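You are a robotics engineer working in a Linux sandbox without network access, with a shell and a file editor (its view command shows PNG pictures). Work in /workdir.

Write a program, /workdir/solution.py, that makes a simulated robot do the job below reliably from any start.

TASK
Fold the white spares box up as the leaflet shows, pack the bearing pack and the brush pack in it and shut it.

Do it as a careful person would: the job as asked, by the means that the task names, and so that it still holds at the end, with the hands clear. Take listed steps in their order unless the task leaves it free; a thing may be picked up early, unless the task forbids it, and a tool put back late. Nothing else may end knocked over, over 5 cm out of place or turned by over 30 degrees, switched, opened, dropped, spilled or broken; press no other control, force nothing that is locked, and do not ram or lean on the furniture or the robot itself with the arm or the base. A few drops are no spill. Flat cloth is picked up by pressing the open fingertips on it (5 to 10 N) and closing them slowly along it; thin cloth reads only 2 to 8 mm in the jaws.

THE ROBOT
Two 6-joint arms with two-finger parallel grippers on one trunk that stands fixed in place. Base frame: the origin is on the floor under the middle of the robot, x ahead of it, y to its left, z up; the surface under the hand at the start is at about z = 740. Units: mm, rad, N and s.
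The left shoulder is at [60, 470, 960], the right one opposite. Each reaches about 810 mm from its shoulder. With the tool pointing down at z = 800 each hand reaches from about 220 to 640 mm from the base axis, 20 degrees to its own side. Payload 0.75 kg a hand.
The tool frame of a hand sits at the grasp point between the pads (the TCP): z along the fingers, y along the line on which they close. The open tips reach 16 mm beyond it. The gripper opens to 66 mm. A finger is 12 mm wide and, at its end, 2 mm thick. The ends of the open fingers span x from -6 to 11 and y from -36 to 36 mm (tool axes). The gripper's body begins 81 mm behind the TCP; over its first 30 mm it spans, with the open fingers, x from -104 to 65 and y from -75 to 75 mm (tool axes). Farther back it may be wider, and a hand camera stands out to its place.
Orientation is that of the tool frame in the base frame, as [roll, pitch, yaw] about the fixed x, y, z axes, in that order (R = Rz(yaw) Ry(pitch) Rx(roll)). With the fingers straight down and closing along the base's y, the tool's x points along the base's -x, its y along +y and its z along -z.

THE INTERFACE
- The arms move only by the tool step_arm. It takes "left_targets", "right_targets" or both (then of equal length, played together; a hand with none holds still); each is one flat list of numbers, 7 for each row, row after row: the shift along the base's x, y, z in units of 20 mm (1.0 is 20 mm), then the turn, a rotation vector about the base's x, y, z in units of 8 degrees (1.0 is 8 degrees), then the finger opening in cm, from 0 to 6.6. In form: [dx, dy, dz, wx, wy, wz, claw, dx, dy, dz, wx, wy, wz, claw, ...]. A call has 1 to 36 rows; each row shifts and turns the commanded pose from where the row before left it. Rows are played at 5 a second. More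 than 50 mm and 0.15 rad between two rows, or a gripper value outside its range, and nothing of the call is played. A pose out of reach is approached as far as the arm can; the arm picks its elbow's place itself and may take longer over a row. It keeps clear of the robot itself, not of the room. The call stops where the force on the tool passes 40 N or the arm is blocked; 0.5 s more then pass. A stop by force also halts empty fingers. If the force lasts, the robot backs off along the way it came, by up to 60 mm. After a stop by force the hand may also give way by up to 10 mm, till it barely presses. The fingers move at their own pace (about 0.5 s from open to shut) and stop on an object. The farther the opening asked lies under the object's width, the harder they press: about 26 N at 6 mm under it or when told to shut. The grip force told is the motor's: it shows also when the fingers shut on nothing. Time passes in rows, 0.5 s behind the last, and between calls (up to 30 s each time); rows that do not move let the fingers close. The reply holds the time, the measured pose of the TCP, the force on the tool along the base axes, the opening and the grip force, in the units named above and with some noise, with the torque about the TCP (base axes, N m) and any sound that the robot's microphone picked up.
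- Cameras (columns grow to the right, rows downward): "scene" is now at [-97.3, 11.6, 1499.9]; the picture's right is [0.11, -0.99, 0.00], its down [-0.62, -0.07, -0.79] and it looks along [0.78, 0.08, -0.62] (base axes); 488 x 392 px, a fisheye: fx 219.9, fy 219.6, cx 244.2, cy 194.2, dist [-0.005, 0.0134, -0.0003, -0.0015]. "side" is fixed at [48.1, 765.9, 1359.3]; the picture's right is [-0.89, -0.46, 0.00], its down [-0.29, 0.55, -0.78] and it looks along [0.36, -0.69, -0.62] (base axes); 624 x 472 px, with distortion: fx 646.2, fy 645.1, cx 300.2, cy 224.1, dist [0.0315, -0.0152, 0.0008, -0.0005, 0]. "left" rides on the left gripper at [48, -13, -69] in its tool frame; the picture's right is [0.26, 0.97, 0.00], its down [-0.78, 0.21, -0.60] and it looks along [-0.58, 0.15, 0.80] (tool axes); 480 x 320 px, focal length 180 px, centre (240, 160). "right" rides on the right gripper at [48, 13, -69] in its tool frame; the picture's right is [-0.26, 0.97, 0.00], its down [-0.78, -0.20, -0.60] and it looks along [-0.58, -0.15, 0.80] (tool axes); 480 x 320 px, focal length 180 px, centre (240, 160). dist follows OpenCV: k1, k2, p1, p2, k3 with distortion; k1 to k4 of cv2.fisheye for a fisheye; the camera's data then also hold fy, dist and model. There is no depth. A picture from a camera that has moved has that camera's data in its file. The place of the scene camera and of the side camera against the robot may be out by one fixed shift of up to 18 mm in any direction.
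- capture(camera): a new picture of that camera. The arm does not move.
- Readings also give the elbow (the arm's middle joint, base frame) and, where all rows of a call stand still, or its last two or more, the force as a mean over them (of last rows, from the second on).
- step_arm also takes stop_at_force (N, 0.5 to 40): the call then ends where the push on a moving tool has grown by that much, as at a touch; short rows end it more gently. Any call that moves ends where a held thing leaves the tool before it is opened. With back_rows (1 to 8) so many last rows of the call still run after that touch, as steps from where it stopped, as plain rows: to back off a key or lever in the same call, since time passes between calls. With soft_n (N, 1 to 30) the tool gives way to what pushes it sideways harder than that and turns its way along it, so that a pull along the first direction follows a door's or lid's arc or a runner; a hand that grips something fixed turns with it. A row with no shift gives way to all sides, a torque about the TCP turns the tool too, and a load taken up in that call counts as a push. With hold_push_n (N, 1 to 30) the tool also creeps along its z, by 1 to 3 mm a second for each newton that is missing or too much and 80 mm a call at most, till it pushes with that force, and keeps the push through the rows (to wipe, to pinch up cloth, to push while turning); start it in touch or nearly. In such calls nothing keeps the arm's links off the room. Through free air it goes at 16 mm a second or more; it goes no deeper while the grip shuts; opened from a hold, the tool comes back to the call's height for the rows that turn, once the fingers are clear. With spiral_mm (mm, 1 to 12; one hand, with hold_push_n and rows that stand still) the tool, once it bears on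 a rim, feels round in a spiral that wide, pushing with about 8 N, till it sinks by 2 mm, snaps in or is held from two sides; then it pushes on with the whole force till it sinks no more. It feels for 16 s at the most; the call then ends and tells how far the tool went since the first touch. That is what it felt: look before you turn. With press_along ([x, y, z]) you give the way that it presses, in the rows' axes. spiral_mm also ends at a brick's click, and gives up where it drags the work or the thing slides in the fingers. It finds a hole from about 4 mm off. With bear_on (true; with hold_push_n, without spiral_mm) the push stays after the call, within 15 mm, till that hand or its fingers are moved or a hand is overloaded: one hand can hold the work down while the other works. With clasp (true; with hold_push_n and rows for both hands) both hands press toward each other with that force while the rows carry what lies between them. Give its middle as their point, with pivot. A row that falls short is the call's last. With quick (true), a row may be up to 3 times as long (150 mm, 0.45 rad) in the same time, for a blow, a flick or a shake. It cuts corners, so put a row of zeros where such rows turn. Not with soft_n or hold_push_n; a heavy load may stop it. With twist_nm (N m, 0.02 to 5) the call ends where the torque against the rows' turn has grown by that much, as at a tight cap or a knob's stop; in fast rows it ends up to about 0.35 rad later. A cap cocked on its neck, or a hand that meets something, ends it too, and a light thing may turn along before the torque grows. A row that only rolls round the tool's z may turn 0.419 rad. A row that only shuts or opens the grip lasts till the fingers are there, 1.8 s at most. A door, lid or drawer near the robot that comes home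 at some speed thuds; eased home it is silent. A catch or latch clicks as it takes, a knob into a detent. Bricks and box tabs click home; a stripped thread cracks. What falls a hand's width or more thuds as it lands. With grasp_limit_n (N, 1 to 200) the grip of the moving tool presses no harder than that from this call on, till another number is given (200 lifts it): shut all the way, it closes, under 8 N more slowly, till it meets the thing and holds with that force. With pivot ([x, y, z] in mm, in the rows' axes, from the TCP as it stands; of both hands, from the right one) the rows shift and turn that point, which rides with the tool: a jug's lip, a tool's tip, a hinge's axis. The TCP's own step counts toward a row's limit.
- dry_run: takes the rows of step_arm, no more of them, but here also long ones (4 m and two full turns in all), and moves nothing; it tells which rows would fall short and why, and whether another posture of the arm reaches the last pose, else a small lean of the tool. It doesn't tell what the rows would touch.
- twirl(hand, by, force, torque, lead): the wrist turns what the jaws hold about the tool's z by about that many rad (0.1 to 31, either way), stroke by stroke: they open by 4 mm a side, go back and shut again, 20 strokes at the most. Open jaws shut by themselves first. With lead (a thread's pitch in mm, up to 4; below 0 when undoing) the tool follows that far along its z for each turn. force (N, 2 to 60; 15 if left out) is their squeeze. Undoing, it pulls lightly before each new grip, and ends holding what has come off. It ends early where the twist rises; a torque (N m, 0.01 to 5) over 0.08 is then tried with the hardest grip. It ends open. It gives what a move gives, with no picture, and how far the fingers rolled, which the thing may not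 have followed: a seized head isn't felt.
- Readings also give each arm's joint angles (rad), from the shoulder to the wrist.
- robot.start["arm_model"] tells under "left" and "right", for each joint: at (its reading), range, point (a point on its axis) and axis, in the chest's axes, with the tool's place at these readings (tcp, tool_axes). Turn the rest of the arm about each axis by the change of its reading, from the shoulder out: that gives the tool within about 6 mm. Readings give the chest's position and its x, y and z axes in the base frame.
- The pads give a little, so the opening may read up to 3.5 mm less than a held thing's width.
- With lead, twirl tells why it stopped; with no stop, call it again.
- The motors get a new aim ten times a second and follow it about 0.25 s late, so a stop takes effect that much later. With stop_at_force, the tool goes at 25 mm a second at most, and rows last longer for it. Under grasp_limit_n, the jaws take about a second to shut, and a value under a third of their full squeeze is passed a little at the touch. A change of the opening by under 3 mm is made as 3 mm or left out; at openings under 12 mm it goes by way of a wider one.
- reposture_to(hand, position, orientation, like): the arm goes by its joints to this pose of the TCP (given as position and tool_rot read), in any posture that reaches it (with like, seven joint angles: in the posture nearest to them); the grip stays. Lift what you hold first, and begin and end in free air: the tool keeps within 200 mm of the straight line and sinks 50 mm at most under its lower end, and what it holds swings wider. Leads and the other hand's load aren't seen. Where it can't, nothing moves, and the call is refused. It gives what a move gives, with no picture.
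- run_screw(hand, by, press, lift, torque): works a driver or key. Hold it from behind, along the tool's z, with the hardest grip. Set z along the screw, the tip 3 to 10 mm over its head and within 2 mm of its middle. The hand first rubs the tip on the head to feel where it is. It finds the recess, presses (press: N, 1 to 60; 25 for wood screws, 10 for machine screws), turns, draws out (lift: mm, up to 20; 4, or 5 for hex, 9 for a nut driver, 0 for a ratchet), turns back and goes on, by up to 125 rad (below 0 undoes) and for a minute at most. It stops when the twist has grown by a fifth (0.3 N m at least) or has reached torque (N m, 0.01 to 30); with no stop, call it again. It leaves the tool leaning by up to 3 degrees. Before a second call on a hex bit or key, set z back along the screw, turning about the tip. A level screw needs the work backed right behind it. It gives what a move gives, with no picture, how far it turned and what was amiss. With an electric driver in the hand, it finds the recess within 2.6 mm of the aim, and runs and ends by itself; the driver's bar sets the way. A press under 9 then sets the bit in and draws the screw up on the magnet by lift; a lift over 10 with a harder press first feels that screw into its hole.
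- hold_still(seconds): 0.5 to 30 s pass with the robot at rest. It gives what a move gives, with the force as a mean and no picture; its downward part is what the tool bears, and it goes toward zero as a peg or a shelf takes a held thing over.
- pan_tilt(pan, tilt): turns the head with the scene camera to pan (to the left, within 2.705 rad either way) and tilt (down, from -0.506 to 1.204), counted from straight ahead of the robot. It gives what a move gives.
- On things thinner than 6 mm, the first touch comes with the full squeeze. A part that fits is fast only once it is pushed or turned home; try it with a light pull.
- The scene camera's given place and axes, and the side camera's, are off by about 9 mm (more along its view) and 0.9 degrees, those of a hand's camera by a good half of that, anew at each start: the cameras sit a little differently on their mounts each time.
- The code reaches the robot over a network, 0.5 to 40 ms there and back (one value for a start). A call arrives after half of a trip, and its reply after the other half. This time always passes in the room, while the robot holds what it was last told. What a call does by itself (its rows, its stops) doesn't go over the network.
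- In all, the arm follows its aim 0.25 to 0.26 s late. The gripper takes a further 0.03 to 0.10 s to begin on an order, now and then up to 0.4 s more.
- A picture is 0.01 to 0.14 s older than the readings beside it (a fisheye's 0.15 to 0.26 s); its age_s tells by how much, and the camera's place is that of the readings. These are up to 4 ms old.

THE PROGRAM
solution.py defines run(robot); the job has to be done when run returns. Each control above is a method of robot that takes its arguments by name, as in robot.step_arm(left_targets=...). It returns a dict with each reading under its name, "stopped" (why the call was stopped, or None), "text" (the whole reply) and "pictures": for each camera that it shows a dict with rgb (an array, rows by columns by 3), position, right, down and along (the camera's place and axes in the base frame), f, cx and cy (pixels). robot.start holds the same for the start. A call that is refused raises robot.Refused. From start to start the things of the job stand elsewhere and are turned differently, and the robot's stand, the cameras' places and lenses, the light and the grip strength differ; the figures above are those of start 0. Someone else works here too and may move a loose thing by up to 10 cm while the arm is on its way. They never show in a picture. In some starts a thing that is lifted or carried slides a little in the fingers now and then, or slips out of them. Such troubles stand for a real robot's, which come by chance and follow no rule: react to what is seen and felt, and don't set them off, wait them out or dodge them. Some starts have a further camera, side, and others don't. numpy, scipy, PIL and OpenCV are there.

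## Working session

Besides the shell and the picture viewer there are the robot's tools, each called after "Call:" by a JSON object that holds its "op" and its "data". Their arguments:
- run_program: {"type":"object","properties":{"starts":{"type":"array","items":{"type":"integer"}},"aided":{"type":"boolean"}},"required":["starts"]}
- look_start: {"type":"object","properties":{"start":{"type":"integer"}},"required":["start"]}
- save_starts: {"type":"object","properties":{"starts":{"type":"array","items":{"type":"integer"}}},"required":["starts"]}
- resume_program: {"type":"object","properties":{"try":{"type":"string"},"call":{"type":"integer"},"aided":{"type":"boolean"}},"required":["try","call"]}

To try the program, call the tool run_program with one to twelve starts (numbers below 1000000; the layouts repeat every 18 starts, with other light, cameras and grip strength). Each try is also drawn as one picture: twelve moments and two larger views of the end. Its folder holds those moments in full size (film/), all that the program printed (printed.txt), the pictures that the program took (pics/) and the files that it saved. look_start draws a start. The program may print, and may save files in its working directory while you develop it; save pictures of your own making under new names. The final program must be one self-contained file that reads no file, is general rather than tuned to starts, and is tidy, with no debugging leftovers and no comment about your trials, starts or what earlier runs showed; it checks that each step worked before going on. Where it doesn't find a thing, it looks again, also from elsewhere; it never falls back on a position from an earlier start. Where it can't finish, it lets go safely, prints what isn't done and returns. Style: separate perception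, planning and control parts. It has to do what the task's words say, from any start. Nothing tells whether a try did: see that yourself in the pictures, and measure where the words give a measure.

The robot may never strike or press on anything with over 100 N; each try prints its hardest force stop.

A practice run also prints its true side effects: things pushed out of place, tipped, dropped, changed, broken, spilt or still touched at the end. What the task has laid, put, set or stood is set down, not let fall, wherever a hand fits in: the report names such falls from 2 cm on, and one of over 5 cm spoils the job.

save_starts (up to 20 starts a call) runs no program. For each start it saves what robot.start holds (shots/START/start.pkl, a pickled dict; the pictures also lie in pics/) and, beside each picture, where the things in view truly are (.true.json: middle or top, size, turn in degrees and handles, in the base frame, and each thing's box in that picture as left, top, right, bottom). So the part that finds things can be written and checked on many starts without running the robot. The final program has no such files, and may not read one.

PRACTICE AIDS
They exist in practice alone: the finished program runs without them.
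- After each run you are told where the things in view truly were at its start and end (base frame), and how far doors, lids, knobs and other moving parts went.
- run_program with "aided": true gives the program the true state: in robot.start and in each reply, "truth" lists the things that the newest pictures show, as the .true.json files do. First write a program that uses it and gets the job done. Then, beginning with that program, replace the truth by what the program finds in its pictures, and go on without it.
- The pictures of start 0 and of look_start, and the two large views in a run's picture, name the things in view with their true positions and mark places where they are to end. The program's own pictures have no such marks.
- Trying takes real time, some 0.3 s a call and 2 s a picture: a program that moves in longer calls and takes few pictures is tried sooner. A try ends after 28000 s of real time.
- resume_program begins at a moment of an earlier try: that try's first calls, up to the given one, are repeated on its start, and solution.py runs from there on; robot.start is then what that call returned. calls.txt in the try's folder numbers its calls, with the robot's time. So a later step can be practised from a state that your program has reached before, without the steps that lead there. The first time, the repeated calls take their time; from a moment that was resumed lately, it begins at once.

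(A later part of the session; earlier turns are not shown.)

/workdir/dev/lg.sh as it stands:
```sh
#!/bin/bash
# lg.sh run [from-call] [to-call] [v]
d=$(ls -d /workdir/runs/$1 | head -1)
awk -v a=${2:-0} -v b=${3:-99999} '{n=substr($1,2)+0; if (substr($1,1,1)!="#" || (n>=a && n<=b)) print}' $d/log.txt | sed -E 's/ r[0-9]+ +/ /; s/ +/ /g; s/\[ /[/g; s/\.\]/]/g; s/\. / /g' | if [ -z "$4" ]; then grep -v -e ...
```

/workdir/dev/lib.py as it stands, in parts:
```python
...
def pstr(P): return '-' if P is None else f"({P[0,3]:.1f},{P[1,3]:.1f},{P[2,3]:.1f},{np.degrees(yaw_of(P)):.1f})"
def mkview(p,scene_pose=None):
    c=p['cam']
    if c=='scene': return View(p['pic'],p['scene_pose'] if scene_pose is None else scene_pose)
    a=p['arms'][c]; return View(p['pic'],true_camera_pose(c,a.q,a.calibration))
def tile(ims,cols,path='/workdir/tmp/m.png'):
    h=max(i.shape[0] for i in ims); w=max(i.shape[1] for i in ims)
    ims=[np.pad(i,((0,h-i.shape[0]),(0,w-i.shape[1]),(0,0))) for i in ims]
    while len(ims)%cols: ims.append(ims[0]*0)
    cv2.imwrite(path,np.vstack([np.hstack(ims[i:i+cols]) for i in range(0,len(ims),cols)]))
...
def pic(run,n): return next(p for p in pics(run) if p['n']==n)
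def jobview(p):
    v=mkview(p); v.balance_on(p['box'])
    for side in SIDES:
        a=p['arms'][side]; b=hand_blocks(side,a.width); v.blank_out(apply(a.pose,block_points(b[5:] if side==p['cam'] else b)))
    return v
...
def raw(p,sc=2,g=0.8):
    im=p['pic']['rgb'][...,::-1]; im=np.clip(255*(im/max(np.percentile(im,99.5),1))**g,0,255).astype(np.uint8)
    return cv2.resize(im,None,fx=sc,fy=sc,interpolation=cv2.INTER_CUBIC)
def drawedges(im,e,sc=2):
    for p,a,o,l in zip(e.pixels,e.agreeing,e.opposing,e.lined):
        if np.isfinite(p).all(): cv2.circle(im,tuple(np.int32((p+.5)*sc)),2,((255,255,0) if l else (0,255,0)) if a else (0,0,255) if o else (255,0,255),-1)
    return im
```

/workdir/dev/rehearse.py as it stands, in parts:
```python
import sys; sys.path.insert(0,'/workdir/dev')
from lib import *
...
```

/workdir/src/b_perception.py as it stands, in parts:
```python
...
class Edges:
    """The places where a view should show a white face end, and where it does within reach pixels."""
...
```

Call:
{"op": "run_program", "data": {"starts": [19,20,21,24,30,31], "aided": true}}

```text
start 19: the program ran to its end; ended at 196 s after 149 calls; force stops 0; side effects: none; picture: runs/047_start19/film.png
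truly, at the start (base frame, mm): white spares box middle [449.0, 91.0, 741.0], turned 5.0 degrees; bearing pack middle [483.0, -184.0, 748.0], turned 4.0 degrees; white spares box inside top [449.0, 93.0, 743.0], turned 5.0 degrees; brush pack middle [596.0, -152.0, 748.0], turned -7.0 degrees; white spares box inner wall middle [462.0, -79.0, 741.0], turned to -0.0 degrees (shut 90.0, open 0.0); white spares box left back ear middle [332.0, 190.0, 741.0], turned to 0.0 degrees (shut 90.0, open 0.0); white spares box left side middle [340.0, 83.0, 741.0], turned to -0.0 degrees (shut 90.0, open 0.0); white spares box left front ear middle [349.0, -25.0, 741.0], turned to -0.0 degrees (shut 90.0, open 0.0); white spares box wall top middle [460.0, -48.0, 741.0], turned to -0.0 degrees (shut 90.0, open 0.0); white spares box front wall middle [457.0, -18.0, 741.0], turned to -0.0 degrees (shut 90.0, open 0.0); white spares box back wall middle [440.0, 200.0, 741.0], turned to -0.0 degrees (shut 90.0, open 0.0); white spares box left lid wing middle [334.0, 299.0, 741.0], turned to 0.0 degrees (shut 90.0, open 0.0); white spares box lid middle [432.0, 304.0, 741.0], turned to 0.0 degrees (shut 90.0, open 0.0); white spares box right front ear middle [566.0, -7.0, 741.0], turned to -0.0 degrees (shut 90.0, open 0.0); white spares box right back ear middle [549.0, 207.0, 741.0], turned to 0.0 degrees (shut 90.0, open 0.0); white spares box right side middle [558.0, 100.0, 741.0], turned to -0.0 degrees (shut 90.0, open 0.0)
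truly, at the end (base frame, mm): white spares box middle [449.0, 91.0, 741.0], turned 5.0 degrees; bearing pack middle [403.0, -374.0, 748.0], turned -1.0 degrees; white spares box inside top [449.0, 93.0, 743.0], turned 5.0 degrees; brush pack middle [596.0, -152.0, 748.0], turned -7.0 degrees; white spares box left lid wing middle [334.0, 299.0, 741.0], turned to 0.0 degrees (shut 90.0, open 0.0); white spares box lid flap middle [424.0, 403.0, 741.0], turned to 0.0 degrees (shut 90.0, open 0.0); white spares box lid middle [432.0, 304.0, 741.0], turned to 0.0 degrees (shut 90.0, open 0.0); white spares box left back ear middle [332.0, 190.0, 741.0], turned to 0.0 degrees (shut 90.0, open 0.0); white spares box back wall middle [440.0, 200.0, 741.0], turned to -0.0 degrees (shut 90.0, open 0.0); white spares box right lid wing middle [530.0, 315.0, 741.0], turned to 0.0 degrees (shut 90.0, open 0.0); white spares box right back ear middle [549.0, 207.0, 741.0], turned to 0.0 degrees (shut 90.0, open 0.0); white spares box left side middle [340.0, 83.0, 741.0], turned to -0.0 degrees (shut 90.0, open 0.0); white spares box inner wall middle [462.0, -79.0, 741.0], turned to -0.0 degrees (shut 90.0, open 0.0)
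truly, parts that move: white spares box inner wall turns from 90 (shut) to 0 (open) degrees: -0 at the start, -0 to -0 on the way, -0 at the end; white spares box left back ear turns from 90 (shut) to 0 (open) degrees: 0 at the start, 0 to 0 on the way, 0 at the end; white spares box left side turns from 90 (shut) to 0 (open) degrees: -0 at the start, -0 to -0 on the way, -0 at the end; white spares box left front ear turns from 90 (shut) to 0 (open) degrees: -0 at the start, -0 to -0 on the way, -0 at the end; white spares box wall top turns from 90 (shut) to 0 (open) degrees: -0 at the start, -0 to -0 on the way, -0 at the end; white spares box front wall turns from 90 (shut) to 0 (open) degrees: -0 at the start, -0 to -0 on the way, -0 at the end; white spares box back wall turns from 90 (shut) to 0 (open) degrees: -0 at the start, -0 to -0 on the way, -0 at the end; white spares box left lid wing turns from 90 (shut) to 0 (open) degrees: 0 at the start, 0 to 0 on the way, 0 at the end
Not done: laying the packs aside, folding the box, packing the bearing pack, packing the brush pack, shutting the box (the packs can't be laid aside).

start 20: the program ran to its end; ended at 1784 s after 841 calls; force stops 0; side effects: none; picture: runs/047_start20/film.png
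truly, at the start (base frame, mm): white spares box middle [396.0, 147.0, 741.0], turned 33.0 degrees; bearing pack middle [292.0, -163.0, 748.0], turned -12.0 degrees; white spares box inside top [395.0, 148.0, 743.0], turned 33.0 degrees; brush pack middle [473.0, -205.0, 748.0], turned 43.0 degrees; white spares box left side middle [304.0, 88.0, 741.0], turned to -0.0 degrees (shut 90.0, open 0.0); white spares box left back ear middle [246.0, 178.0, 741.0], turned to 0.0 degrees (shut 90.0, open 0.0); white spares box left front ear middle [363.0, -3.0, 741.0], turned to -0.0 degrees (shut 90.0, open 0.0); white spares box back wall middle [336.0, 239.0, 741.0], turned to -0.0 degrees (shut 90.0, open 0.0); white spares box left lid wing middle [195.0, 275.0, 741.0], turned to 0.0 degrees (shut 90.0, open 0.0); white spares box front wall middle [455.0, 55.0, 741.0], turned to -0.0 degrees (shut 90.0, open 0.0); white spares box inner wall middle [489.0, 4.0, 741.0], turned to -0.0 degrees (shut 90.0, open 0.0); white spares box wall top middle [472.0, 30.0, 741.0], turned to -0.0 degrees (shut 90.0, open 0.0); white spares box lid middle [279.0, 326.0, 741.0], turned to -0.0 degrees (shut 90.0, open 0.0); white spares box right side middle [487.0, 207.0, 741.0], turned to -0.0 degrees (shut 90.0, open 0.0); white spares box right back ear middle [428.0, 297.0, 741.0], turned to 0.0 degrees (shut 90.0, open 0.0); white spares box right front ear middle [546.0, 116.0, 741.0], turned to -0.0 degrees (shut 90.0, open 0.0)
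truly, at the end (base frame, mm): white spares box middle [388.0, -37.0, 741.0], turned 2.0 degrees; bearing pack middle [389.0, -56.0, 751.0], turned 3.0 degrees; white spares box inside top [388.0, -35.0, 743.0], turned 2.0 degrees; brush pack middle [387.0, -1.0, 751.0], turned 1.0 degrees; white spares box wall top middle [390.0, -115.0, 797.0], turned to 79.5 degrees (shut 90.0, open 0.0); white spares box left front ear middle [338.0, -117.0, 769.0], turned to 89.6 degrees (shut 90.0, open 0.0); white spares box front wall middle [390.0, -119.0, 769.0], turned to 89.6 degrees (shut 90.0, open 0.0); white spares box inner wall middle [390.0, -112.0, 771.0], turned to 99.6 degrees (shut 90.0, open 0.0); white spares box lid flap middle [390.0, -107.0, 767.0], turned to 85.3 degrees (shut 90.0, open 0.0); white spares box right front ear middle [442.0, -114.0, 769.0], turned to 89.6 degrees (shut 90.0, open 0.0); white spares box left side middle [307.0, -39.0, 769.0], turned to 90.6 degrees (shut 90.0, open 0.0); white spares box left back ear middle [334.0, 40.0, 769.0], turned to 89.5 degrees (shut 90.0, open 0.0); white spares box left lid wing middle [313.0, -34.0, 772.0], turned to 95.6 degrees (shut 90.0, open 0.0); white spares box back wall middle [385.0, 46.0, 769.0], turned to 87.9 degrees (shut 90.0, open 0.0); white spares box lid middle [387.0, -30.0, 793.0], turned to 94.5 degrees (shut 90.0, open 0.0); white spares box right back ear middle [438.0, 43.0, 769.0], turned to 89.5 degrees (shut 90.0, open 0.0)
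truly, parts that move: white spares box left side turns from 90 (shut) to 0 (open) degrees: -0 at the start, -0 to 140.3 on the way, 90.6 at the end; white spares box left back ear turns from 90 (shut) to 0 (open) degrees: 0 at the start, -11.5 to 151 on the way, 89.5 at the end; white spares box left front ear turns from 90 (shut) to 0 (open) degrees: -0 at the start, -11.5 to 149.1 on the way, 89.6 at the end; white spares box back wall turns from 90 (shut) to 0 (open) degrees: -0 at the start, -1.7 to 90.5 on the way, 87.9 at the end; white spares box left lid wing turns from 90 (shut) to 0 (open) degrees: 0 at the start, 0 to 161.2 on the way, 95.6 at the end; white spares box front wall turns from 90 (shut) to 0 (open) degrees: -0 at the start, -0.1 to 90.5 on the way, 89.6 at the end; white spares box inner wall turns from 90 (shut) to 0 (open) degrees: -0 at the start, -0 to 126.9 on the way, 99.6 at the end; white spares box wall top turns from 90 (shut) to 0 (open) degrees: -0 at the start, -0.1 to 81.9 on the way, 79.5 at the end

start 21: the program ran to its end; ended at 590 s after 343 calls; force stops 0; side effects: none; picture: runs/047_start21/film.png
truly, at the start (base frame, mm): white spares box middle [428.0, 100.0, 741.0], turned -8.0 degrees; bearing pack middle [387.0, -228.0, 748.0], turned 28.0 degrees; white spares box inside top [428.0, 102.0, 743.0], turned -8.0 degrees; brush pack middle [562.0, -166.0, 748.0], turned -1.0 degrees; white spares box left side middle [320.0, 115.0, 741.0], turned to -0.0 degrees (shut 90.0, open 0.0); white spares box left front ear middle [305.0, 9.0, 741.0], turned to -0.0 degrees (shut 90.0, open 0.0); white spares box left back ear middle [334.0, 222.0, 741.0], turned to 0.0 degrees (shut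 90.0, open 0.0); white spares box front wall middle [413.0, -8.0, 741.0], turned to -0.0 degrees (shut 90.0, open 0.0); white spares box back wall middle [443.0, 209.0, 741.0], turned to -0.0 degrees (shut 90.0, open 0.0); white spares box wall top middle [409.0, -39.0, 741.0], turned to -0.0 degrees (shut 90.0, open 0.0); white spares box inner wall middle [405.0, -69.0, 741.0], turned to -0.0 degrees (shut 90.0, open 0.0); white spares box right side middle [536.0, 85.0, 741.0], turned to -0.0 degrees (shut 90.0, open 0.0); white spares box right front ear middle [521.0, -21.0, 741.0], turned to -0.0 degrees (shut 90.0, open 0.0); white spares box left lid wing middle [360.0, 328.0, 741.0], turned to 0.0 degrees (shut 90.0, open 0.0); white spares box right back ear middle [550.0, 192.0, 741.0], turned to 0.0 degrees (shut 90.0, open 0.0); white spares box lid middle [457.0, 312.0, 741.0], turned to 0.0 degrees (shut 90.0, open 0.0)
truly, at the end (base frame, mm): white spares box middle [404.0, -33.0, 741.0], turned 0.0 degrees; bearing pack middle [353.0, -371.0, 748.0], turned -2.0 degrees; white spares box inside top [404.0, -32.0, 743.0], turned 0.0 degrees; brush pack middle [492.0, -373.0, 748.0], turned -1.0 degrees; white spares box lid flap middle [405.0, 279.0, 742.0], turned to 0.0 degrees (shut 90.0, open 0.0); white spares box left lid wing middle [307.0, 184.0, 742.0], turned to 0.1 degrees (shut 90.0, open 0.0); white spares box inner wall middle [403.0, -202.0, 752.0], turned to 21.3 degrees (shut 90.0, open 0.0); white spares box lid middle [405.0, 180.0, 741.0], turned to -0.0 degrees (shut 90.0, open 0.0); white spares box left front ear middle [298.0, -132.0, 766.0], turned to -43.2 degrees (shut 90.0, open 0.0); white spares box wall top middle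 [403.0, -174.0, 742.0], turned to 0.4 degrees (shut 90.0, open 0.0); white spares box front wall middle [403.0, -143.0, 742.0], turned to 0.1 degrees (shut 90.0, open 0.0); white spares box right lid wing middle [503.0, 183.0, 742.0], turned to 0.1 degrees (shut 90.0, open 0.0); white spares box right front ear middle [490.0, -141.0, 768.0], turned to -1.0 degrees (shut 90.0, open 0.0); white spares box left back ear middle [301.0, 68.0, 766.0], turned to -39.0 degrees (shut 90.0, open 0.0); white spares box back wall middle [404.0, 76.0, 741.0], turned to 0.0 degrees (shut 90.0, open 0.0); white spares box left side middle [319.0, -33.0, 769.0], turned to 82.5 degrees (shut 90.0, open 0.0)
truly, parts that move: white spares box left side turns from 90 (shut) to 0 (open) degrees: -0 at the start, -0 to 160.2 on the way, 82.5 at the end; white spares box left front ear turns from 90 (shut) to 0 (open) degrees: -0 at the start, -75.6 to -0 on the way, -43.2 at the end; white spares box left back ear turns from 90 (shut) to 0 (open) degrees: 0 at the start, -70.6 to 0.1 on the way, -39 at the end; white spares box front wall turns from 90 (shut) to 0 (open) degrees: -0 at the start, -0.2 to 0.5 on the way, 0.1 at the end; white spares box back wall turns from 90 (shut) to 0 (open) degrees: -0 at the start, -0 to 0.4 on the way, 0 at the end; white spares box wall top turns from 90 (shut) to 0 (open) degrees: -0 at the start, -0.1 to 8.3 on the way, 0.4 at the end; white spares box inner wall turns from 90 (shut) to 0 (open) degrees: -0 at the start, -0.1 to 46.4 on the way, 21.3 at the end; white spares box right side turns from 90 (shut) to 0 (open) degrees: -0 at the start, -0 to 136 on the way, 79.7 at the end
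Not done: folding the box, packing the bearing pack, packing the brush pack, shutting the box (the left front ear doesn't stay in: the right hand doesn't hold what it should).

start 24: the program ran to its end; ended at 1364 s after 690 calls; force stops 1, the hardest at 40 N; side effects: none; picture: runs/047_start24/film.png
truly, at the start (base frame, mm): white spares box middle [321.0, 182.0, 741.0], turned 12.0 degrees; bearing pack middle [273.0, -161.0, 748.0], turned 5.0 degrees; white spares box inside top [321.0, 183.0, 743.0], turned 12.0 degrees; brush pack middle [328.0, -88.0, 748.0], turned 12.0 degrees; white spares box front wall middle [344.0, 75.0, 741.0], turned to -0.0 degrees (shut 90.0, open 0.0); white spares box inner wall middle [357.0, 15.0, 741.0], turned to -0.0 degrees (shut 90.0, open 0.0); white spares box left side middle [214.0, 158.0, 741.0], turned to -0.0 degrees (shut 90.0, open 0.0); white spares box wall top middle [351.0, 45.0, 741.0], turned to -0.0 degrees (shut 90.0, open 0.0); white spares box right side middle [428.0, 205.0, 741.0], turned to -0.0 degrees (shut 90.0, open 0.0); white spares box left front ear middle [237.0, 53.0, 741.0], turned to -0.0 degrees (shut 90.0, open 0.0); white spares box back wall middle [298.0, 288.0, 741.0], turned to -0.0 degrees (shut 90.0, open 0.0); white spares box right front ear middle [450.0, 99.0, 741.0], turned to -0.0 degrees (shut 90.0, open 0.0); white spares box left back ear middle [192.0, 264.0, 741.0], turned to 0.0 degrees (shut 90.0, open 0.0); white spares box right back ear middle [405.0, 310.0, 741.0], turned to 0.0 degrees (shut 90.0, open 0.0); white spares box lid middle [276.0, 390.0, 741.0], turned to -0.0 degrees (shut 90.0, open 0.0); white spares box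 left lid wing middle [179.0, 372.0, 741.0], turned to 0.0 degrees (shut 90.0, open 0.0)
truly, at the end (base frame, mm): white spares box middle [383.0, -31.0, 741.0], turned 0.0 degrees; bearing pack middle [385.0, -52.0, 751.0], turned 1.0 degrees; white spares box inside top [383.0, -29.0, 743.0], turned 0.0 degrees; brush pack middle [384.0, 5.0, 751.0], turned 1.0 degrees; white spares box wall top middle [383.0, -109.0, 797.0], turned to 78.1 degrees (shut 90.0, open 0.0); white spares box left front ear middle [331.0, -109.0, 769.0], turned to 89.6 degrees (shut 90.0, open 0.0); white spares box front wall middle [383.0, -113.0, 769.0], turned to 89.6 degrees (shut 90.0, open 0.0); white spares box inner wall middle [383.0, -106.0, 771.0], turned to 101.0 degrees (shut 90.0, open 0.0); white spares box lid flap middle [383.0, -101.0, 767.0], turned to 85.3 degrees (shut 90.0, open 0.0); white spares box right front ear middle [435.0, -109.0, 769.0], turned to 89.6 degrees (shut 90.0, open 0.0); white spares box left back ear middle [332.0, 48.0, 769.0], turned to 90.0 degrees (shut 90.0, open 0.0); white spares box back wall middle [383.0, 52.0, 769.0], turned to 87.9 degrees (shut 90.0, open 0.0); white spares box left side middle [302.0, -31.0, 769.0], turned to 90.7 degrees (shut 90.0, open 0.0); white spares box left lid wing middle [307.0, -26.0, 772.0], turned to 91.4 degrees (shut 90.0, open 0.0); white spares box right back ear middle [436.0, 47.0, 769.0], turned to 89.9 degrees (shut 90.0, open 0.0); white spares box lid middle [383.0, -24.0, 793.0], turned to 94.5 degrees (shut 90.0, open 0.0)
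truly, parts that move: white spares box front wall turns from 90 (shut) to 0 (open) degrees: -0 at the start, -0.2 to 90.5 on the way, 89.6 at the end; white spares box inner wall turns from 90 (shut) to 0 (open) degrees: -0 at the start, -0 to 124.3 on the way, 101 at the end; white spares box left side turns from 90 (shut) to 0 (open) degrees: -0 at the start, -0 to 141.8 on the way, 90.7 at the end; white spares box wall top turns from 90 (shut) to 0 (open) degrees: -0 at the start, -0.1 to 80.4 on the way, 78.1 at the end; white spares box right side turns from 90 (shut) to 0 (open) degrees: -0 at the start, -0 to 139.9 on the way, 89.7 at the end; white spares box left front ear turns from 90 (shut) to 0 (open) degrees: -0 at the start, -14.7 to 149.5 on the way, 89.6 at the end; white spares box back wall turns from 90 (shut) to 0 (open) degrees: -0 at the start, -1.6 to 90.5 on the way, 87.9 at the end; white spares box right front ear turns from 90 (shut) to 0 (open) degrees: -0 at the start, -10.7 to 149.2 on the way, 89.6 at the end

start 30: the program ran to its end; ended at 1196 s after 591 calls; force stops 0; side effects: none; picture: runs/047_start30/film.png
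truly, at the start (base frame, mm): white spares box middle [424.0, 135.0, 741.0], turned 27.0 degrees; bearing pack middle [322.0, -236.0, 748.0], turned -19.0 degrees; white spares box inside top [423.0, 137.0, 743.0], turned 27.0 degrees; brush pack middle [319.0, -84.0, 748.0], turned -12.0 degrees; white spares box back wall middle [375.0, 233.0, 741.0], turned to -0.0 degrees (shut 90.0, open 0.0); white spares box right back ear middle [473.0, 280.0, 741.0], turned to 0.0 degrees (shut 90.0, open 0.0); white spares box lid middle [329.0, 326.0, 741.0], turned to 0.0 degrees (shut 90.0, open 0.0); white spares box right lid wing middle [415.0, 373.0, 741.0], turned to 0.0 degrees (shut 90.0, open 0.0); white spares box right side middle [522.0, 184.0, 741.0], turned to -0.0 degrees (shut 90.0, open 0.0); white spares box left back ear middle [279.0, 182.0, 741.0], turned to 0.0 degrees (shut 90.0, open 0.0); white spares box left lid wing middle [239.0, 285.0, 741.0], turned to 0.0 degrees (shut 90.0, open 0.0); white spares box left side middle [327.0, 86.0, 741.0], turned to -0.0 degrees (shut 90.0, open 0.0); white spares box lid flap middle [284.0, 414.0, 741.0], turned to 0.0 degrees (shut 90.0, open 0.0); white spares box front wall middle [473.0, 37.0, 741.0], turned to -0.0 degrees (shut 90.0, open 0.0); white spares box right front ear middle [570.0, 88.0, 741.0], turned to -0.0 degrees (shut 90.0, open 0.0); white spares box left front ear middle [375.0, -10.0, 741.0], turned to -0.0 degrees (shut 90.0, open 0.0)
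truly, at the end (base frame, mm): white spares box middle [391.0, -31.0, 741.0], turned -1.0 degrees; bearing pack middle [394.0, -53.0, 751.0], turned 1.0 degrees; white spares box inside top [391.0, -30.0, 743.0], turned -1.0 degrees; brush pack middle [397.0, 5.0, 751.0], turned -1.0 degrees; white spares box wall top middle [390.0, -110.0, 797.0], turned to 77.3 degrees (shut 90.0, open 0.0); white spares box left front ear middle [338.0, -109.0, 769.0], turned to 89.6 degrees (shut 90.0, open 0.0); white spares box front wall middle [390.0, -113.0, 769.0], turned to 89.6 degrees (shut 90.0, open 0.0); white spares box inner wall middle [390.0, -106.0, 771.0], turned to 101.8 degrees (shut 90.0, open 0.0); white spares box lid flap middle [390.0, -102.0, 773.0], turned to 87.5 degrees (shut 90.0, open 0.0); white spares box right front ear middle [442.0, -111.0, 769.0], turned to 89.6 degrees (shut 90.0, open 0.0); white spares box left back ear middle [341.0, 48.0, 769.0], turned to 89.5 degrees (shut 90.0, open 0.0); white spares box back wall middle [393.0, 51.0, 769.0], turned to 87.7 degrees (shut 90.0, open 0.0); white spares box left side middle [310.0, -30.0, 769.0], turned to 90.8 degrees (shut 90.0, open 0.0); white spares box left lid wing middle [317.0, -26.0, 775.0], turned to 97.5 degrees (shut 90.0, open 0.0); white spares box lid middle [392.0, -24.0, 796.0], turned to 92.3 degrees (shut 90.0, open 0.0); white spares box right back ear middle [445.0, 46.0, 769.0], turned to 89.5 degrees (shut 90.0, open 0.0)
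truly, parts that move: white spares box back wall turns from 90 (shut) to 0 (open) degrees: -0 at the start, -1.9 to 90.5 on the way, 87.7 at the end; white spares box right back ear turns from 90 (shut) to 0 (open) degrees: 0 at the start, -27.9 to 152.8 on the way, 89.5 at the end; white spares box lid turns from 90 (shut) to 0 (open) degrees: 0 at the start, -0.9 to 92.3 on the way, 92.3 at the end; white spares box right lid wing turns from 90 (shut) to 0 (open) degrees: 0 at the start, 0 to 166.2 on the way, 95.3 at the end; white spares box right side turns from 90 (shut) to 0 (open) degrees: -0 at the start, -0 to 146.7 on the way, 89.5 at the end; white spares box left back ear turns from 90 (shut) to 0 (open) degrees: 0 at the start, -7.7 to 147.9 on the way, 89.5 at the end; white spares box left lid wing turns from 90 (shut) to 0 (open) degrees: 0 at the start, 0 to 164.3 on the way, 97.5 at the end; white spares box left side turns from 90 (shut) to 0 (open) degrees: -0 at the start, -0 to 138.5 on the way, 90.8 at the end

start 31: the program ran to its end; ended at 1102 s after 690 calls; force stops 0; side effects: none; picture: runs/047_start31/film.png
truly, at the start (base frame, mm): white spares box middle [391.0, 78.0, 741.0], turned -28.0 degrees; bearing pack middle [336.0, -176.0, 748.0], turned 31.0 degrees; white spares box inside top [392.0, 79.0, 743.0], turned -28.0 degrees; brush pack middle [547.0, -171.0, 748.0], turned 20.0 degrees; white spares box left side middle [295.0, 130.0, 741.0], turned to -0.0 degrees (shut 90.0, open 0.0); white spares box left back ear middle [346.0, 224.0, 741.0], turned to 0.0 degrees (shut 90.0, open 0.0); white spares box inner wall middle [310.0, -72.0, 742.0], turned to 0.0 degrees (shut 90.0,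 open 0.0); white spares box wall top middle [325.0, -46.0, 742.0], turned to 0.0 degrees (shut 90.0, open 0.0); white spares box back wall middle [443.0, 174.0, 741.0], turned to 0.0 degrees (shut 90.0, open 0.0); white spares box left front ear middle [244.0, 35.0, 742.0], turned to -0.0 degrees (shut 90.0, open 0.0); white spares box front wall middle [339.0, -18.0, 742.0], turned to 0.0 degrees (shut 90.0, open 0.0); white spares box right front ear middle [436.0, -69.0, 742.0], turned to 0.0 degrees (shut 90.0, open 0.0); white spares box left lid wing middle [408.0, 315.0, 741.0], turned to 0.0 degrees (shut 90.0, open 0.0); white spares box right side middle [487.0, 26.0, 741.0], turned to 0.0 degrees (shut 90.0, open 0.0); white spares box lid middle [492.0, 266.0, 741.0], turned to 0.0 degrees (shut 90.0, open 0.0); white spares box right back ear middle [538.0, 121.0, 741.0], turned to 0.0 degrees (shut 90.0, open 0.0)
truly, at the end (base frame, mm): white spares box middle [392.0, 91.0, 741.0], turned -20.0 degrees; bearing pack middle [322.0, -375.0, 748.0], turned -1.0 degrees; white spares box inside top [393.0, 93.0, 743.0], turned -20.0 degrees; brush pack middle [460.0, -376.0, 748.0], turned -1.0 degrees; white spares box left lid wing middle [373.0, 328.0, 742.0], turned to 0.2 degrees (shut 90.0, open 0.0); white spares box left back ear middle [347.0, 222.0, 769.0], turned to -3.0 degrees (shut 90.0, open 0.0); white spares box lid middle [464.0, 292.0, 742.0], turned to -0.0 degrees (shut 90.0, open 0.0); white spares box lid flap middle [498.0, 385.0, 742.0], turned to 0.0 degrees (shut 90.0, open 0.0); white spares box back wall middle [429.0, 194.0, 742.0], turned to 0.0 degrees (shut 90.0, open 0.0); white spares box left side middle [312.0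, 120.0, 769.0], turned to 82.1 degrees (shut 90.0, open 0.0); white spares box right lid wing middle [558.0, 262.0, 742.0], turned to 0.1 degrees (shut 90.0, open 0.0); white spares box inner wall middle [335.0, -69.0, 742.0], turned to -0.0 degrees (shut 90.0, open 0.0); white spares box right back ear middle [531.0, 156.0, 742.0], turned to 0.2 degrees (shut 90.0, open 0.0); white spares box wall top middle [345.0, -41.0, 742.0], turned to -0.1 degrees (shut 90.0, open 0.0); white spares box left front ear middle [274.0, 19.0, 769.0], turned to -3.0 degrees (shut 90.0, open 0.0)
truly, parts that move: white spares box left side turns from 90 (shut) to 0 (open) degrees: -0 at the start, -0 to 142.5 on the way, 82.1 at the end; white spares box left back ear turns from 90 (shut) to 0 (open) degrees: 0 at the start, -16.8 to 0.1 on the way, -3 at the end; white spares box inner wall turns from 90 (shut) to 0 (open) degrees: 0 at the start, 0 to 0 on the way, -0 at the end; white spares box wall top turns from 90 (shut) to 0 (open) degrees: 0 at the start, -0.1 to 0 on the way, -0.1 at the end; white spares box back wall turns from 90 (shut) to 0 (open) degrees: 0 at the start, 0 to 0.3 on the way, 0 at the end; white spares box left front ear turns from 90 (shut) to 0 (open) degrees: -0 at the start, -16.8 to -0 on the way, -3 at the end; white spares box front wall turns from 90 (shut) to 0 (open) degrees: 0 at the start, 0 to 0.3 on the way, 0.1 at the end; white spares box right front ear turns from 90 (shut) to 0 (open) degrees: 0 at the start, 0 to 0.4 on the way, 0.3 at the end
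Not done: folding the box, packing the bearing pack, packing the brush pack, shutting the box (the right side doesn't lift: the box doesn't get to its place).
```

```bash
cd /workdir; dev/lg.sh 047_start19 | cut -c1-170 | head -40; echo; dev/lg.sh 047_start21 | grep -v " fit " | cut -c1-200 | sed -n 8,75p
```

```text
#3 t4 >> find_blank cpu0.5 (463.9,101.3,740.0,4.0) err [14.9 9.8 0 -0.7] 
#5 t7 fit 92 19
#7 t9 fit 105 14
#9 t14 fit 71 3
#11 t17 fit 60 14
#13 t23 fit 100 9
#15 t26 fit 69 8
#18 t32 fit 78 6
#20 t33 fit 94 10
#22 t38 fit 80 11
#24 t42 fit 68 7
#26 t46 fit 97 8
#28 t49 fit 69 9
#30 t52 fit 98 6
#33 t57 >> find_blank cpu0.6 (467.9,101.3,740.0,4.0) err [18.9 9.8 0 -0.7] 
#34 t57 fit 63 5
#34 t57 >> calibrate_arms cpu6.3 (452.5,93.4,739.9,5.2) err [3.5 1.8 -0.1 0.4] 
#35 t59 CHECKPOINT clear_packs call 35
#38 t60 -- carry_pack bearing pack 30.0
#52 t76 -- carry_pack brush pack 30.0
#56 t81 FAIL in carry_pack brush pack 30.0 : the brush pack isn't where it was
#56 t81 -- let_go 
#61 t86 -- carry_pack brush pack 30.0
#65 t92 FAIL in carry_pack brush pack 30.0 : the brush pack isn't where it was
#65 t92 -- let_go 
#70 t98 -- carry_pack brush pack 30.0
#74 t103 FAIL in carry_pack brush pack 30.0 : the brush pack isn't where it was
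#74 t103 -- let_go 
#79 t109 -- carry_pack brush pack 30.0
#83 t114 FAIL in carry_pack brush pack 30.0 : the brush pack isn't where it was
#83 t114 -- let_go 
#88 t120 -- carry_pack brush pack 30.0
#92 t125 FAIL in carry_pack brush pack 30.0 : the brush pack isn't where it was
#92 t125 -- let_go 
#97 t131 -- carry_pack brush pack 30.0
#101 t136 FAIL in carry_pack brush pack 30.0 : the brush pack isn't where it was
#101 t136 -- let_go 
#106 t142 -- carry_pack brush pack 30.0
#110 t147 FAIL in carry_pack brush pack 30.0 : the brush pack isn't where it was
#110 t147 -- let_go 

#67 t94 -- lift left side
#69 t99 >> confirm left cpu0.1 (430.9,101.3,740.3,-7.0) err [2.9 1.3 0.3 0.7] 
#81 t120 >> look cpu0.5 (436.2,99.8,740.3,-6.2) err [2.2 2.8 0.3 0.8] L=18/18
#84 t127 >> confirm right cpu0.1 (436.2,99.8,740.3,-6.2) err [2.2 2.8 0.3 0.8] L=18/18
#90 t134 >> confirm left cpu0.1 (437.7,99.7,740.3,-6.2) err [2.7 1.7 0.3 0.8] L=18/18
#102 t161 >> look cpu1.3 (439.3,99.0,740.3,-7.5) err [1.7 1.8 0.3 0.8] L=74/82 LF=-7/-1 LB=-4/-1
#104 t164 >> confirm right cpu0.1 (439.3,99.0,740.3,-7.5) err [1.7 1.8 0.3 0.8] L=74/82 LF=-7/-1 LB=-4/-1
#110 t171 >> confirm left cpu0.1 (440.2,98.9,740.3,-7.6) err [2.2 0.9 0.3 0.8] L=74/82 LF=-7/-1 LB=-4/-1
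#122 t198 >> look cpu1.4 (443.8,98.3,740.3,-9.1) err [2.6 2.3 0.3 0.8] L=95/96 LF=-2/-43 LB=-7/-39
#123 t201 CHECKPOINT fold right side 86 7 call 123
#123 t201 -- lift right side
#124 t202 CHECKPOINT clear_packs call 124
#127 t205 -- shift_box 
#129 t209 >> confirm left cpu0.1 (444.2,97.1,740.3,-9.2) err [3 1.1 0.3 0.7] L=95/96 LF=-2/-43 LB=-7/-39
#137 t219 >> look cpu0.3 (389.1,85.5,740.3,-10.1) err [1.1 1.5 0.3 1.2] L=93/94 LF=-3/-43 LB=-1/-39
#139 t223 >> confirm left cpu0.1 (390.8,83.3,740.3,-10.4) err [2.8 -0.7 0.3 0.9] L=93/94 LF=-3/-43 LB=-1/-39
#152 t248 >> look cpu0.5 (384.9,85.8,740.3,-9.6) err [1.7 0.4 0.3 0.7] L=94/94 LF=-3/-43 LB=-1/-39 R=16/17
#153 t250 CHECKPOINT clear_packs call 153
#156 t254 -- shift_box 
#158 t259 >> confirm left cpu0.1 (386.0,85.1,740.3,-9.6) err [2.8 -0.3 0.3 0.6] L=94/94 LF=-3/-43 LB=-1/-39 R=16/17
#166 t269 >> look cpu0.3 (428.2,100.7,740.3,-8.9) err [-0.2 1.7 0.3 0.8] L=94/94 LF=-4/-42 LB=-1/-39 R=17/17
#169 t276 >> confirm right cpu0.1 (428.2,100.7,740.3,-8.9) err [-0.2 1.7 0.3 0.8] L=94/94 LF=-4/-42 LB=-1/-39 R=17/17
#175 t283 >> confirm left cpu0.1 (431.9,100.0,740.3,-9.0) err [2.9 -0.4 0.3 0.7] L=94/94 LF=-4/-42 LB=-1/-39 R=17/17
#188 t319 >> look cpu0.8 (426.9,102.4,740.3,-6.1) err [1.9 -0.6 0.3 0.9] L=94/94 LF=-4/-42 LB=-1/-39 R=79/80 RF=-2/-1 RB=-2/-1
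#188 t319 -- lift inner wall
#189 t320 CHECKPOINT clear_packs call 189
#192 t326 -- shift_box 
#194 t332 >> confirm left cpu0.1 (427.5,103.2,740.3,-6.0) err [2.5 0.2 0.3 1 ] L=94/94 LF=-4/-42 LB=-1/-39 R=79/80 RF=-2/-1 RB=-2/-1
#202 t346 >> look cpu0.3 (402.8,-28.4,740.3,0.6) err [4.4 1 0.3 0.9] L=89/89 LF=-3/-42 LB=-1/-39 R=80/80 RF=-1/-1 RB=-1/-1
#204 t349 >> confirm right cpu0.1 (402.1,-26.2,740.3,0.5) err [3.7 3.2 0.3 0.8] L=89/89 LF=-3/-42 LB=-1/-39 R=80/80 RF=-1/-1 RB=-1/-1
#216 t368 >> look cpu0.5 (404.0,-27.5,740.3,0.4) err [4.6 0.9 0.3 0.8] I=23/21 L=88/89 LF=-3/-42 LB=-1/-39 R=80/80 RF=-1/-1 RB=-1/-1
#217 t369 CHECKPOINT fold_ear left front ear 89 call 217
#220 t375 >> confirm left cpu0.1 (404.0,-27.5,740.3,0.4) err [4.6 0.9 0.3 0.8] I=23/21 L=88/89 LF=-3/-42 LB=-1/-39 R=80/80 RF=-1/-1 RB=-1/-1
#226 t384 >> confirm right cpu0.1 (405.2,-25.3,740.3,0.8) err [5.6 4.1 0.3 1.1] I=23/21 L=88/89 LF=-3/-42 LB=-1/-39 R=80/80 RF=-1/-1 RB=-1/-1
#228 t386 FAIL in work : the right hand doesn't hold what it should
#228 t386 -- let_go 
#239 t408 >> look cpu2.3 (402.8,-28.4,740.3,0.6) err [3.2 1 0.3 0.9] I=23/21 L=84/85 LF=-1/-43 LB=-1/-39 R=78/80 RF=-2/-1
#241 t411 >> confirm left cpu0.1 (402.8,-28.4,740.3,0.6) err [3.2 1 0.3 0.9] I=23/21 L=84/85 LF=-1/-43 LB=-1/-39 R=78/80 RF=-2/-1
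#247 t420 >> confirm right cpu0.1 (405.6,-26.9,740.3,1.0) err [5 3.7 0.3 1.3] I=23/21 L=84/85 LF=-1/-43 LB=-1/-39 R=78/80 RF=-2/-1
#249 t423 FAIL in work : the right hand doesn't hold what it should
#249 t423 -- let_go 
#260 t444 >> look cpu2.3 (404.4,-29.9,740.3,0.6) err [3.8 0.7 0.3 0.9] I=23/21 L=83/84 LF=-1/-43 LB=-1/-39 R=79/80 RF=-1/-1
#262 t448 >> confirm left cpu0.1 (404.4,-29.9,740.3,0.6) err [3.8 0.7 0.3 0.9] I=23/21 L=83/84 LF=-1/-43 LB=-1/-39 R=79/80 RF=-1/-1
#268 t457 >> confirm right cpu0.1 (406.3,-27.2,740.3,0.7) err [5.7 4.2 0.3 1.1] I=23/21 L=83/84 LF=-1/-43 LB=-1/-39 R=79/80 RF=-1/-1
#270 t459 FAIL in work : the right hand doesn't hold what it should
#270 t459 -- let_go 
#281 t480 >> look cpu2.3 (405.0,-31.2,740.3,0.6) err [3.6 0.4 0.3 0.9] I=23/21 L=83/84 LF=-1/-43 LB=-3/-39 R=79/80 RF=-1/-1
#283 t484 >> confirm left cpu0.1 (405.0,-31.2,740.3,0.6) err [3.6 0.4 0.3 0.9] I=23/21 L=83/84 LF=-1/-43 LB=-3/-39 R=79/80 RF=-1/-1
#289 t493 >> confirm right cpu0.1 (406.8,-28.3,740.3,0.8) err [5.4 4.1 0.3 1.2] I=23/21 L=83/84 LF=-1/-43 LB=-3/-39 R=79/80 RF=-1/-1
#291 t496 FAIL in work : the right hand doesn't hold what it should
#291 t496 -- let_go 
#302 t517 >> look cpu2.1 (405.5,-31.2,740.3,0.6) err [4.1 0.8 0.3 0.8] I=23/21 L=82/83 LF=-1/-43 LB=-3/-39 R=79/80 RF=-1/-1
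#304 t520 >> confirm left cpu0.1 (405.5,-31.2,740.3,0.6) err [4.1 0.8 0.3 0.8] I=23/21 L=82/83 LF=-1/-43 LB=-3/-39 R=79/80 RF=-1/-1
#310 t529 >> confirm right cpu0.1 (407.0,-28.7,740.3,0.8) err [5.4 3.7 0.3 1.2] I=23/21 L=82/83 LF=-1/-43 LB=-3/-39 R=79/80 RF=-1/-1
#312 t532 FAIL in work : the right hand doesn't hold what it should
#312 t532 -- let_go 
#320 t546 >> look cpu0.7 (407.2,-31.8,740.3,0.6) err [5 0.6 0.3 0.7] I=23/21 L=82/83 LF=-1/-43 LB=-3/-39 R=79/80 RF=-1/-1
#323 t553 >> confirm left cpu0.1 (407.2,-31.8,740.3,0.6) err [5 0.6 0.3 0.7] I=23/21 L=82/83 LF=-1/-43 LB=-3/-39 R=79/80 RF=-1/-1
#329 t561 >> confirm right cpu0.1 (407.9,-28.9,740.3,0.8) err [5.3 4.5 0.3 1.1] I=23/21 L=82/83 LF=-1/-43 LB=-3/-39 R=79/80 RF=-1/-1
#331 t564 FAIL in work : the right hand doesn't hold what it should
#331 t564 -- let_go 
#342 t585 >> look cpu2.1 (408.0,-32.7,740.3,0.5) err [4.4 0.7 0.3 0.9] I=23/21 L=82/82 LF=-1/-43 LB=-3/-39 R=79/80 RB=-1/-1
#342 t585 FAIL in fold_ear left front ear 89 : the left front ear doesn't stay in: the right hand doesn't hold what it should
#342 t585 -- let_go 
#343 t590 >> end (408.0,-32.7,740.3,0.5) err [4.4 0.7 0.3 0.8] I=23/21 L=82/82 LF=-1/-43 LB=-3/-39 R=79/80 RB=-1/-1
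```

```bash
cd /workdir && cat > tmp/t6.py <<'E'
import sys; sys.path.insert(0,'/workdir/dev')
from lib import *
ims=[]
for a in sys.argv[1:]:
    run,n=a.split(':'); p=pic(run,int(n)); im=raw(p,1.4)
    if p['scene_pose'] is not None or p['cam']!='scene':
        v=jobview(p); im=drawedges(im,Edges(v,p['box'],3),1.4)
    cv2.putText(im,a,(5,15),0,0.5,(0,255,255),1); ims.append(im)
tile(ims,2)
E
dev/lg.sh 047_start19 50 57 v | cut -c1-200; python tmp/t6.py 047_start19:54 047_start19:56 047_start21:102 047_start21:122; dev/lg.sh 047_start21 90 102 v | cut -c1-200;  dev/lg.sh 047_start21 110 122 v | cut -c1-200
```

```text
#50 t76 free r tip[-197.3 -477.2 244.8] lag[-0.9 0.3 0.7] F[4 1 1] w55.4 | 
#51 t76 >> locate_pack bearing pack cpu0.1 -> (410.3,-375.6,740.0,0.3) (452.5,93.4,739.9,5.2) err [3.5 1.8 -0.1 0.4] 
#52 t76 >> locate_pack brush pack cpu0.1 -> (602.6,-150.2,740.0,-7.3) (452.5,93.4,739.9,5.2) err [3.5 1.8 -0.1 0.4] 
#52 t76 -- carry_pack brush pack 30.0
#53 t79 free r tip[128.7 -254.6 144.6] lag[1.1 1.6 4.5] F[-8 -5 -1] w65.5 | 
#55 t81 free r tip[145.6 -259.4 135.4] lag[-1.1 -0 -4.7] F[10 5 -1] w65.5 | 
#56 t81 FAIL in carry_pack brush pack 30.0 : the brush pack isn't where it was
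#56 t81 -- let_go 
#57 t82 TOUCH r tip[145.8 -259 138 ] lag[-0.9 0.4 -2.1] F[11 5 -0] w65.5 | 
#90 t134 fit 60 16
#90 t134 >> confirm left cpu0.1 (437.7,99.7,740.3,-6.2) err [2.7 1.7 0.3 0.8] L=18/18
#91 t135 free l tip[-113.5 60.2 10.6] lag[-1.7 2.2 0.9] F[0 -0 2] w66.0 | 
#92 t139 TOUCH l tip[-18.3 55 31.9] lag[-0.7 -3 4.6] F[-7 4 6] w66.0 | L=135 
#93 t140 free l tip[-16.9 55.4 31.2] lag[0.7 -2.6 3.9] F[-4 -2 8] w66.0 | 
#94 t141 free l tip[-18.1 56.6 28.3] lag[-0.5 -1.4 0.9] F[-2 -2 10] w66.0 | 
#95 t142 free l tip[-18.6 56.7 27.9] lag[-1 -1.3 0.5] F[-8 1 6] w66.0 | 
#97 t153 TOUCH l tip[-65.7 63.6 34.7] lag[1.3 5.6 -5.6] F[4 -2 -2] w66.0 | L=82 LF=-1 LB=-1 
#98 t154 free l tip[-64.6 61.7 125.3] lag[2.5 3.7 -5 ] F[1 -1 -3] w66.0 | 
#99 t158 free l tip[-170.8 286.2 240.8] lag[-1.4 2.6 -2.9] F[4 -1 1] w66.0 | 
#100 t159 free r tip[-1.4 -67.1 89.4] lag[-1.4 -2.1 -5.6] F[-0 -0 -2] w0.0 | 
#101 t161 free r tip[-66.6 -61.8 141.9] lag[1.4 -1.1 -3.5] F[3 7 -0] w66.0 | 
#102 t161 fit 129 5
#102 t161 fit 129 4
#102 t161 fit 128 15
#102 t161 >> look cpu1.3 (439.3,99.0,740.3,-7.5) err [1.7 1.8 0.3 0.8] L=74/82 LF=-7/-1 LB=-4/-1
#102 t161 -- work 
#110 t171 fit 50 11
#110 t171 >> confirm left cpu0.1 (440.2,98.9,740.3,-7.6) err [2.2 0.9 0.3 0.8] L=74/82 LF=-7/-1 LB=-4/-1
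#111 t172 free l tip[-86.1 58.5 42.1] lag[-1.6 0.5 0.5] F[2 0 2] w66.0 | 
#112 t176 TOUCH l tip[-11.3 57 24.9] lag[-0 -1 9.8] F[-18 11 22] w66.0 | L=146 LF=-23 LB=-23 
#113 t177 free l tip[-8.8 57.3 21.1] lag[2.5 -0.7 6 ] F[-8 6 23] w66.0 | 
#114 t178 free l tip[-6.9 56.9 17.5] lag[4.3 -1.1 2.4] F[-10 7 21] w66.0 | 
#115 t178 free l tip[-7.1 56.7 17.5] lag[4.2 -1.3 2.4] F[3 2 26] w66.0 | 
#117 t190 TOUCH l tip[-72.4 62 25 ] lag[-6.4 4 -15.5] F[5 -2 -3] w66.0 | L=96 LF=-43 LB=-39 
#118 t192 free l tip[-72.4 59.3 115.1] lag[-6.4 1.3 -15.5] F[0 0 -3] w66.0 | 
#119 t195 free l tip[-183.3 282.4 237.1] lag[-4.7 2.4 -6.5] F[5 -2 1] w66.0 | 
#120 t197 free r tip[0.5 -70 92.1] lag[0.5 -5 -2.9] F[0 -1 -2] w0.0 | 
#121 t198 free r tip[-96.5 -101.5 193.2] lag[-1.4 -1.4 -3.1] F[2 5 -1] w65.5 | 
#122 t198 fit 147 34
#122 t198 fit 148 33
#122 t198 fit 148 33
#122 t198 >> look cpu1.4 (443.8,98.3,740.3,-9.1) err [2.6 2.3 0.3 0.8] L=95/96 LF=-2/-43 LB=-7/-39
```

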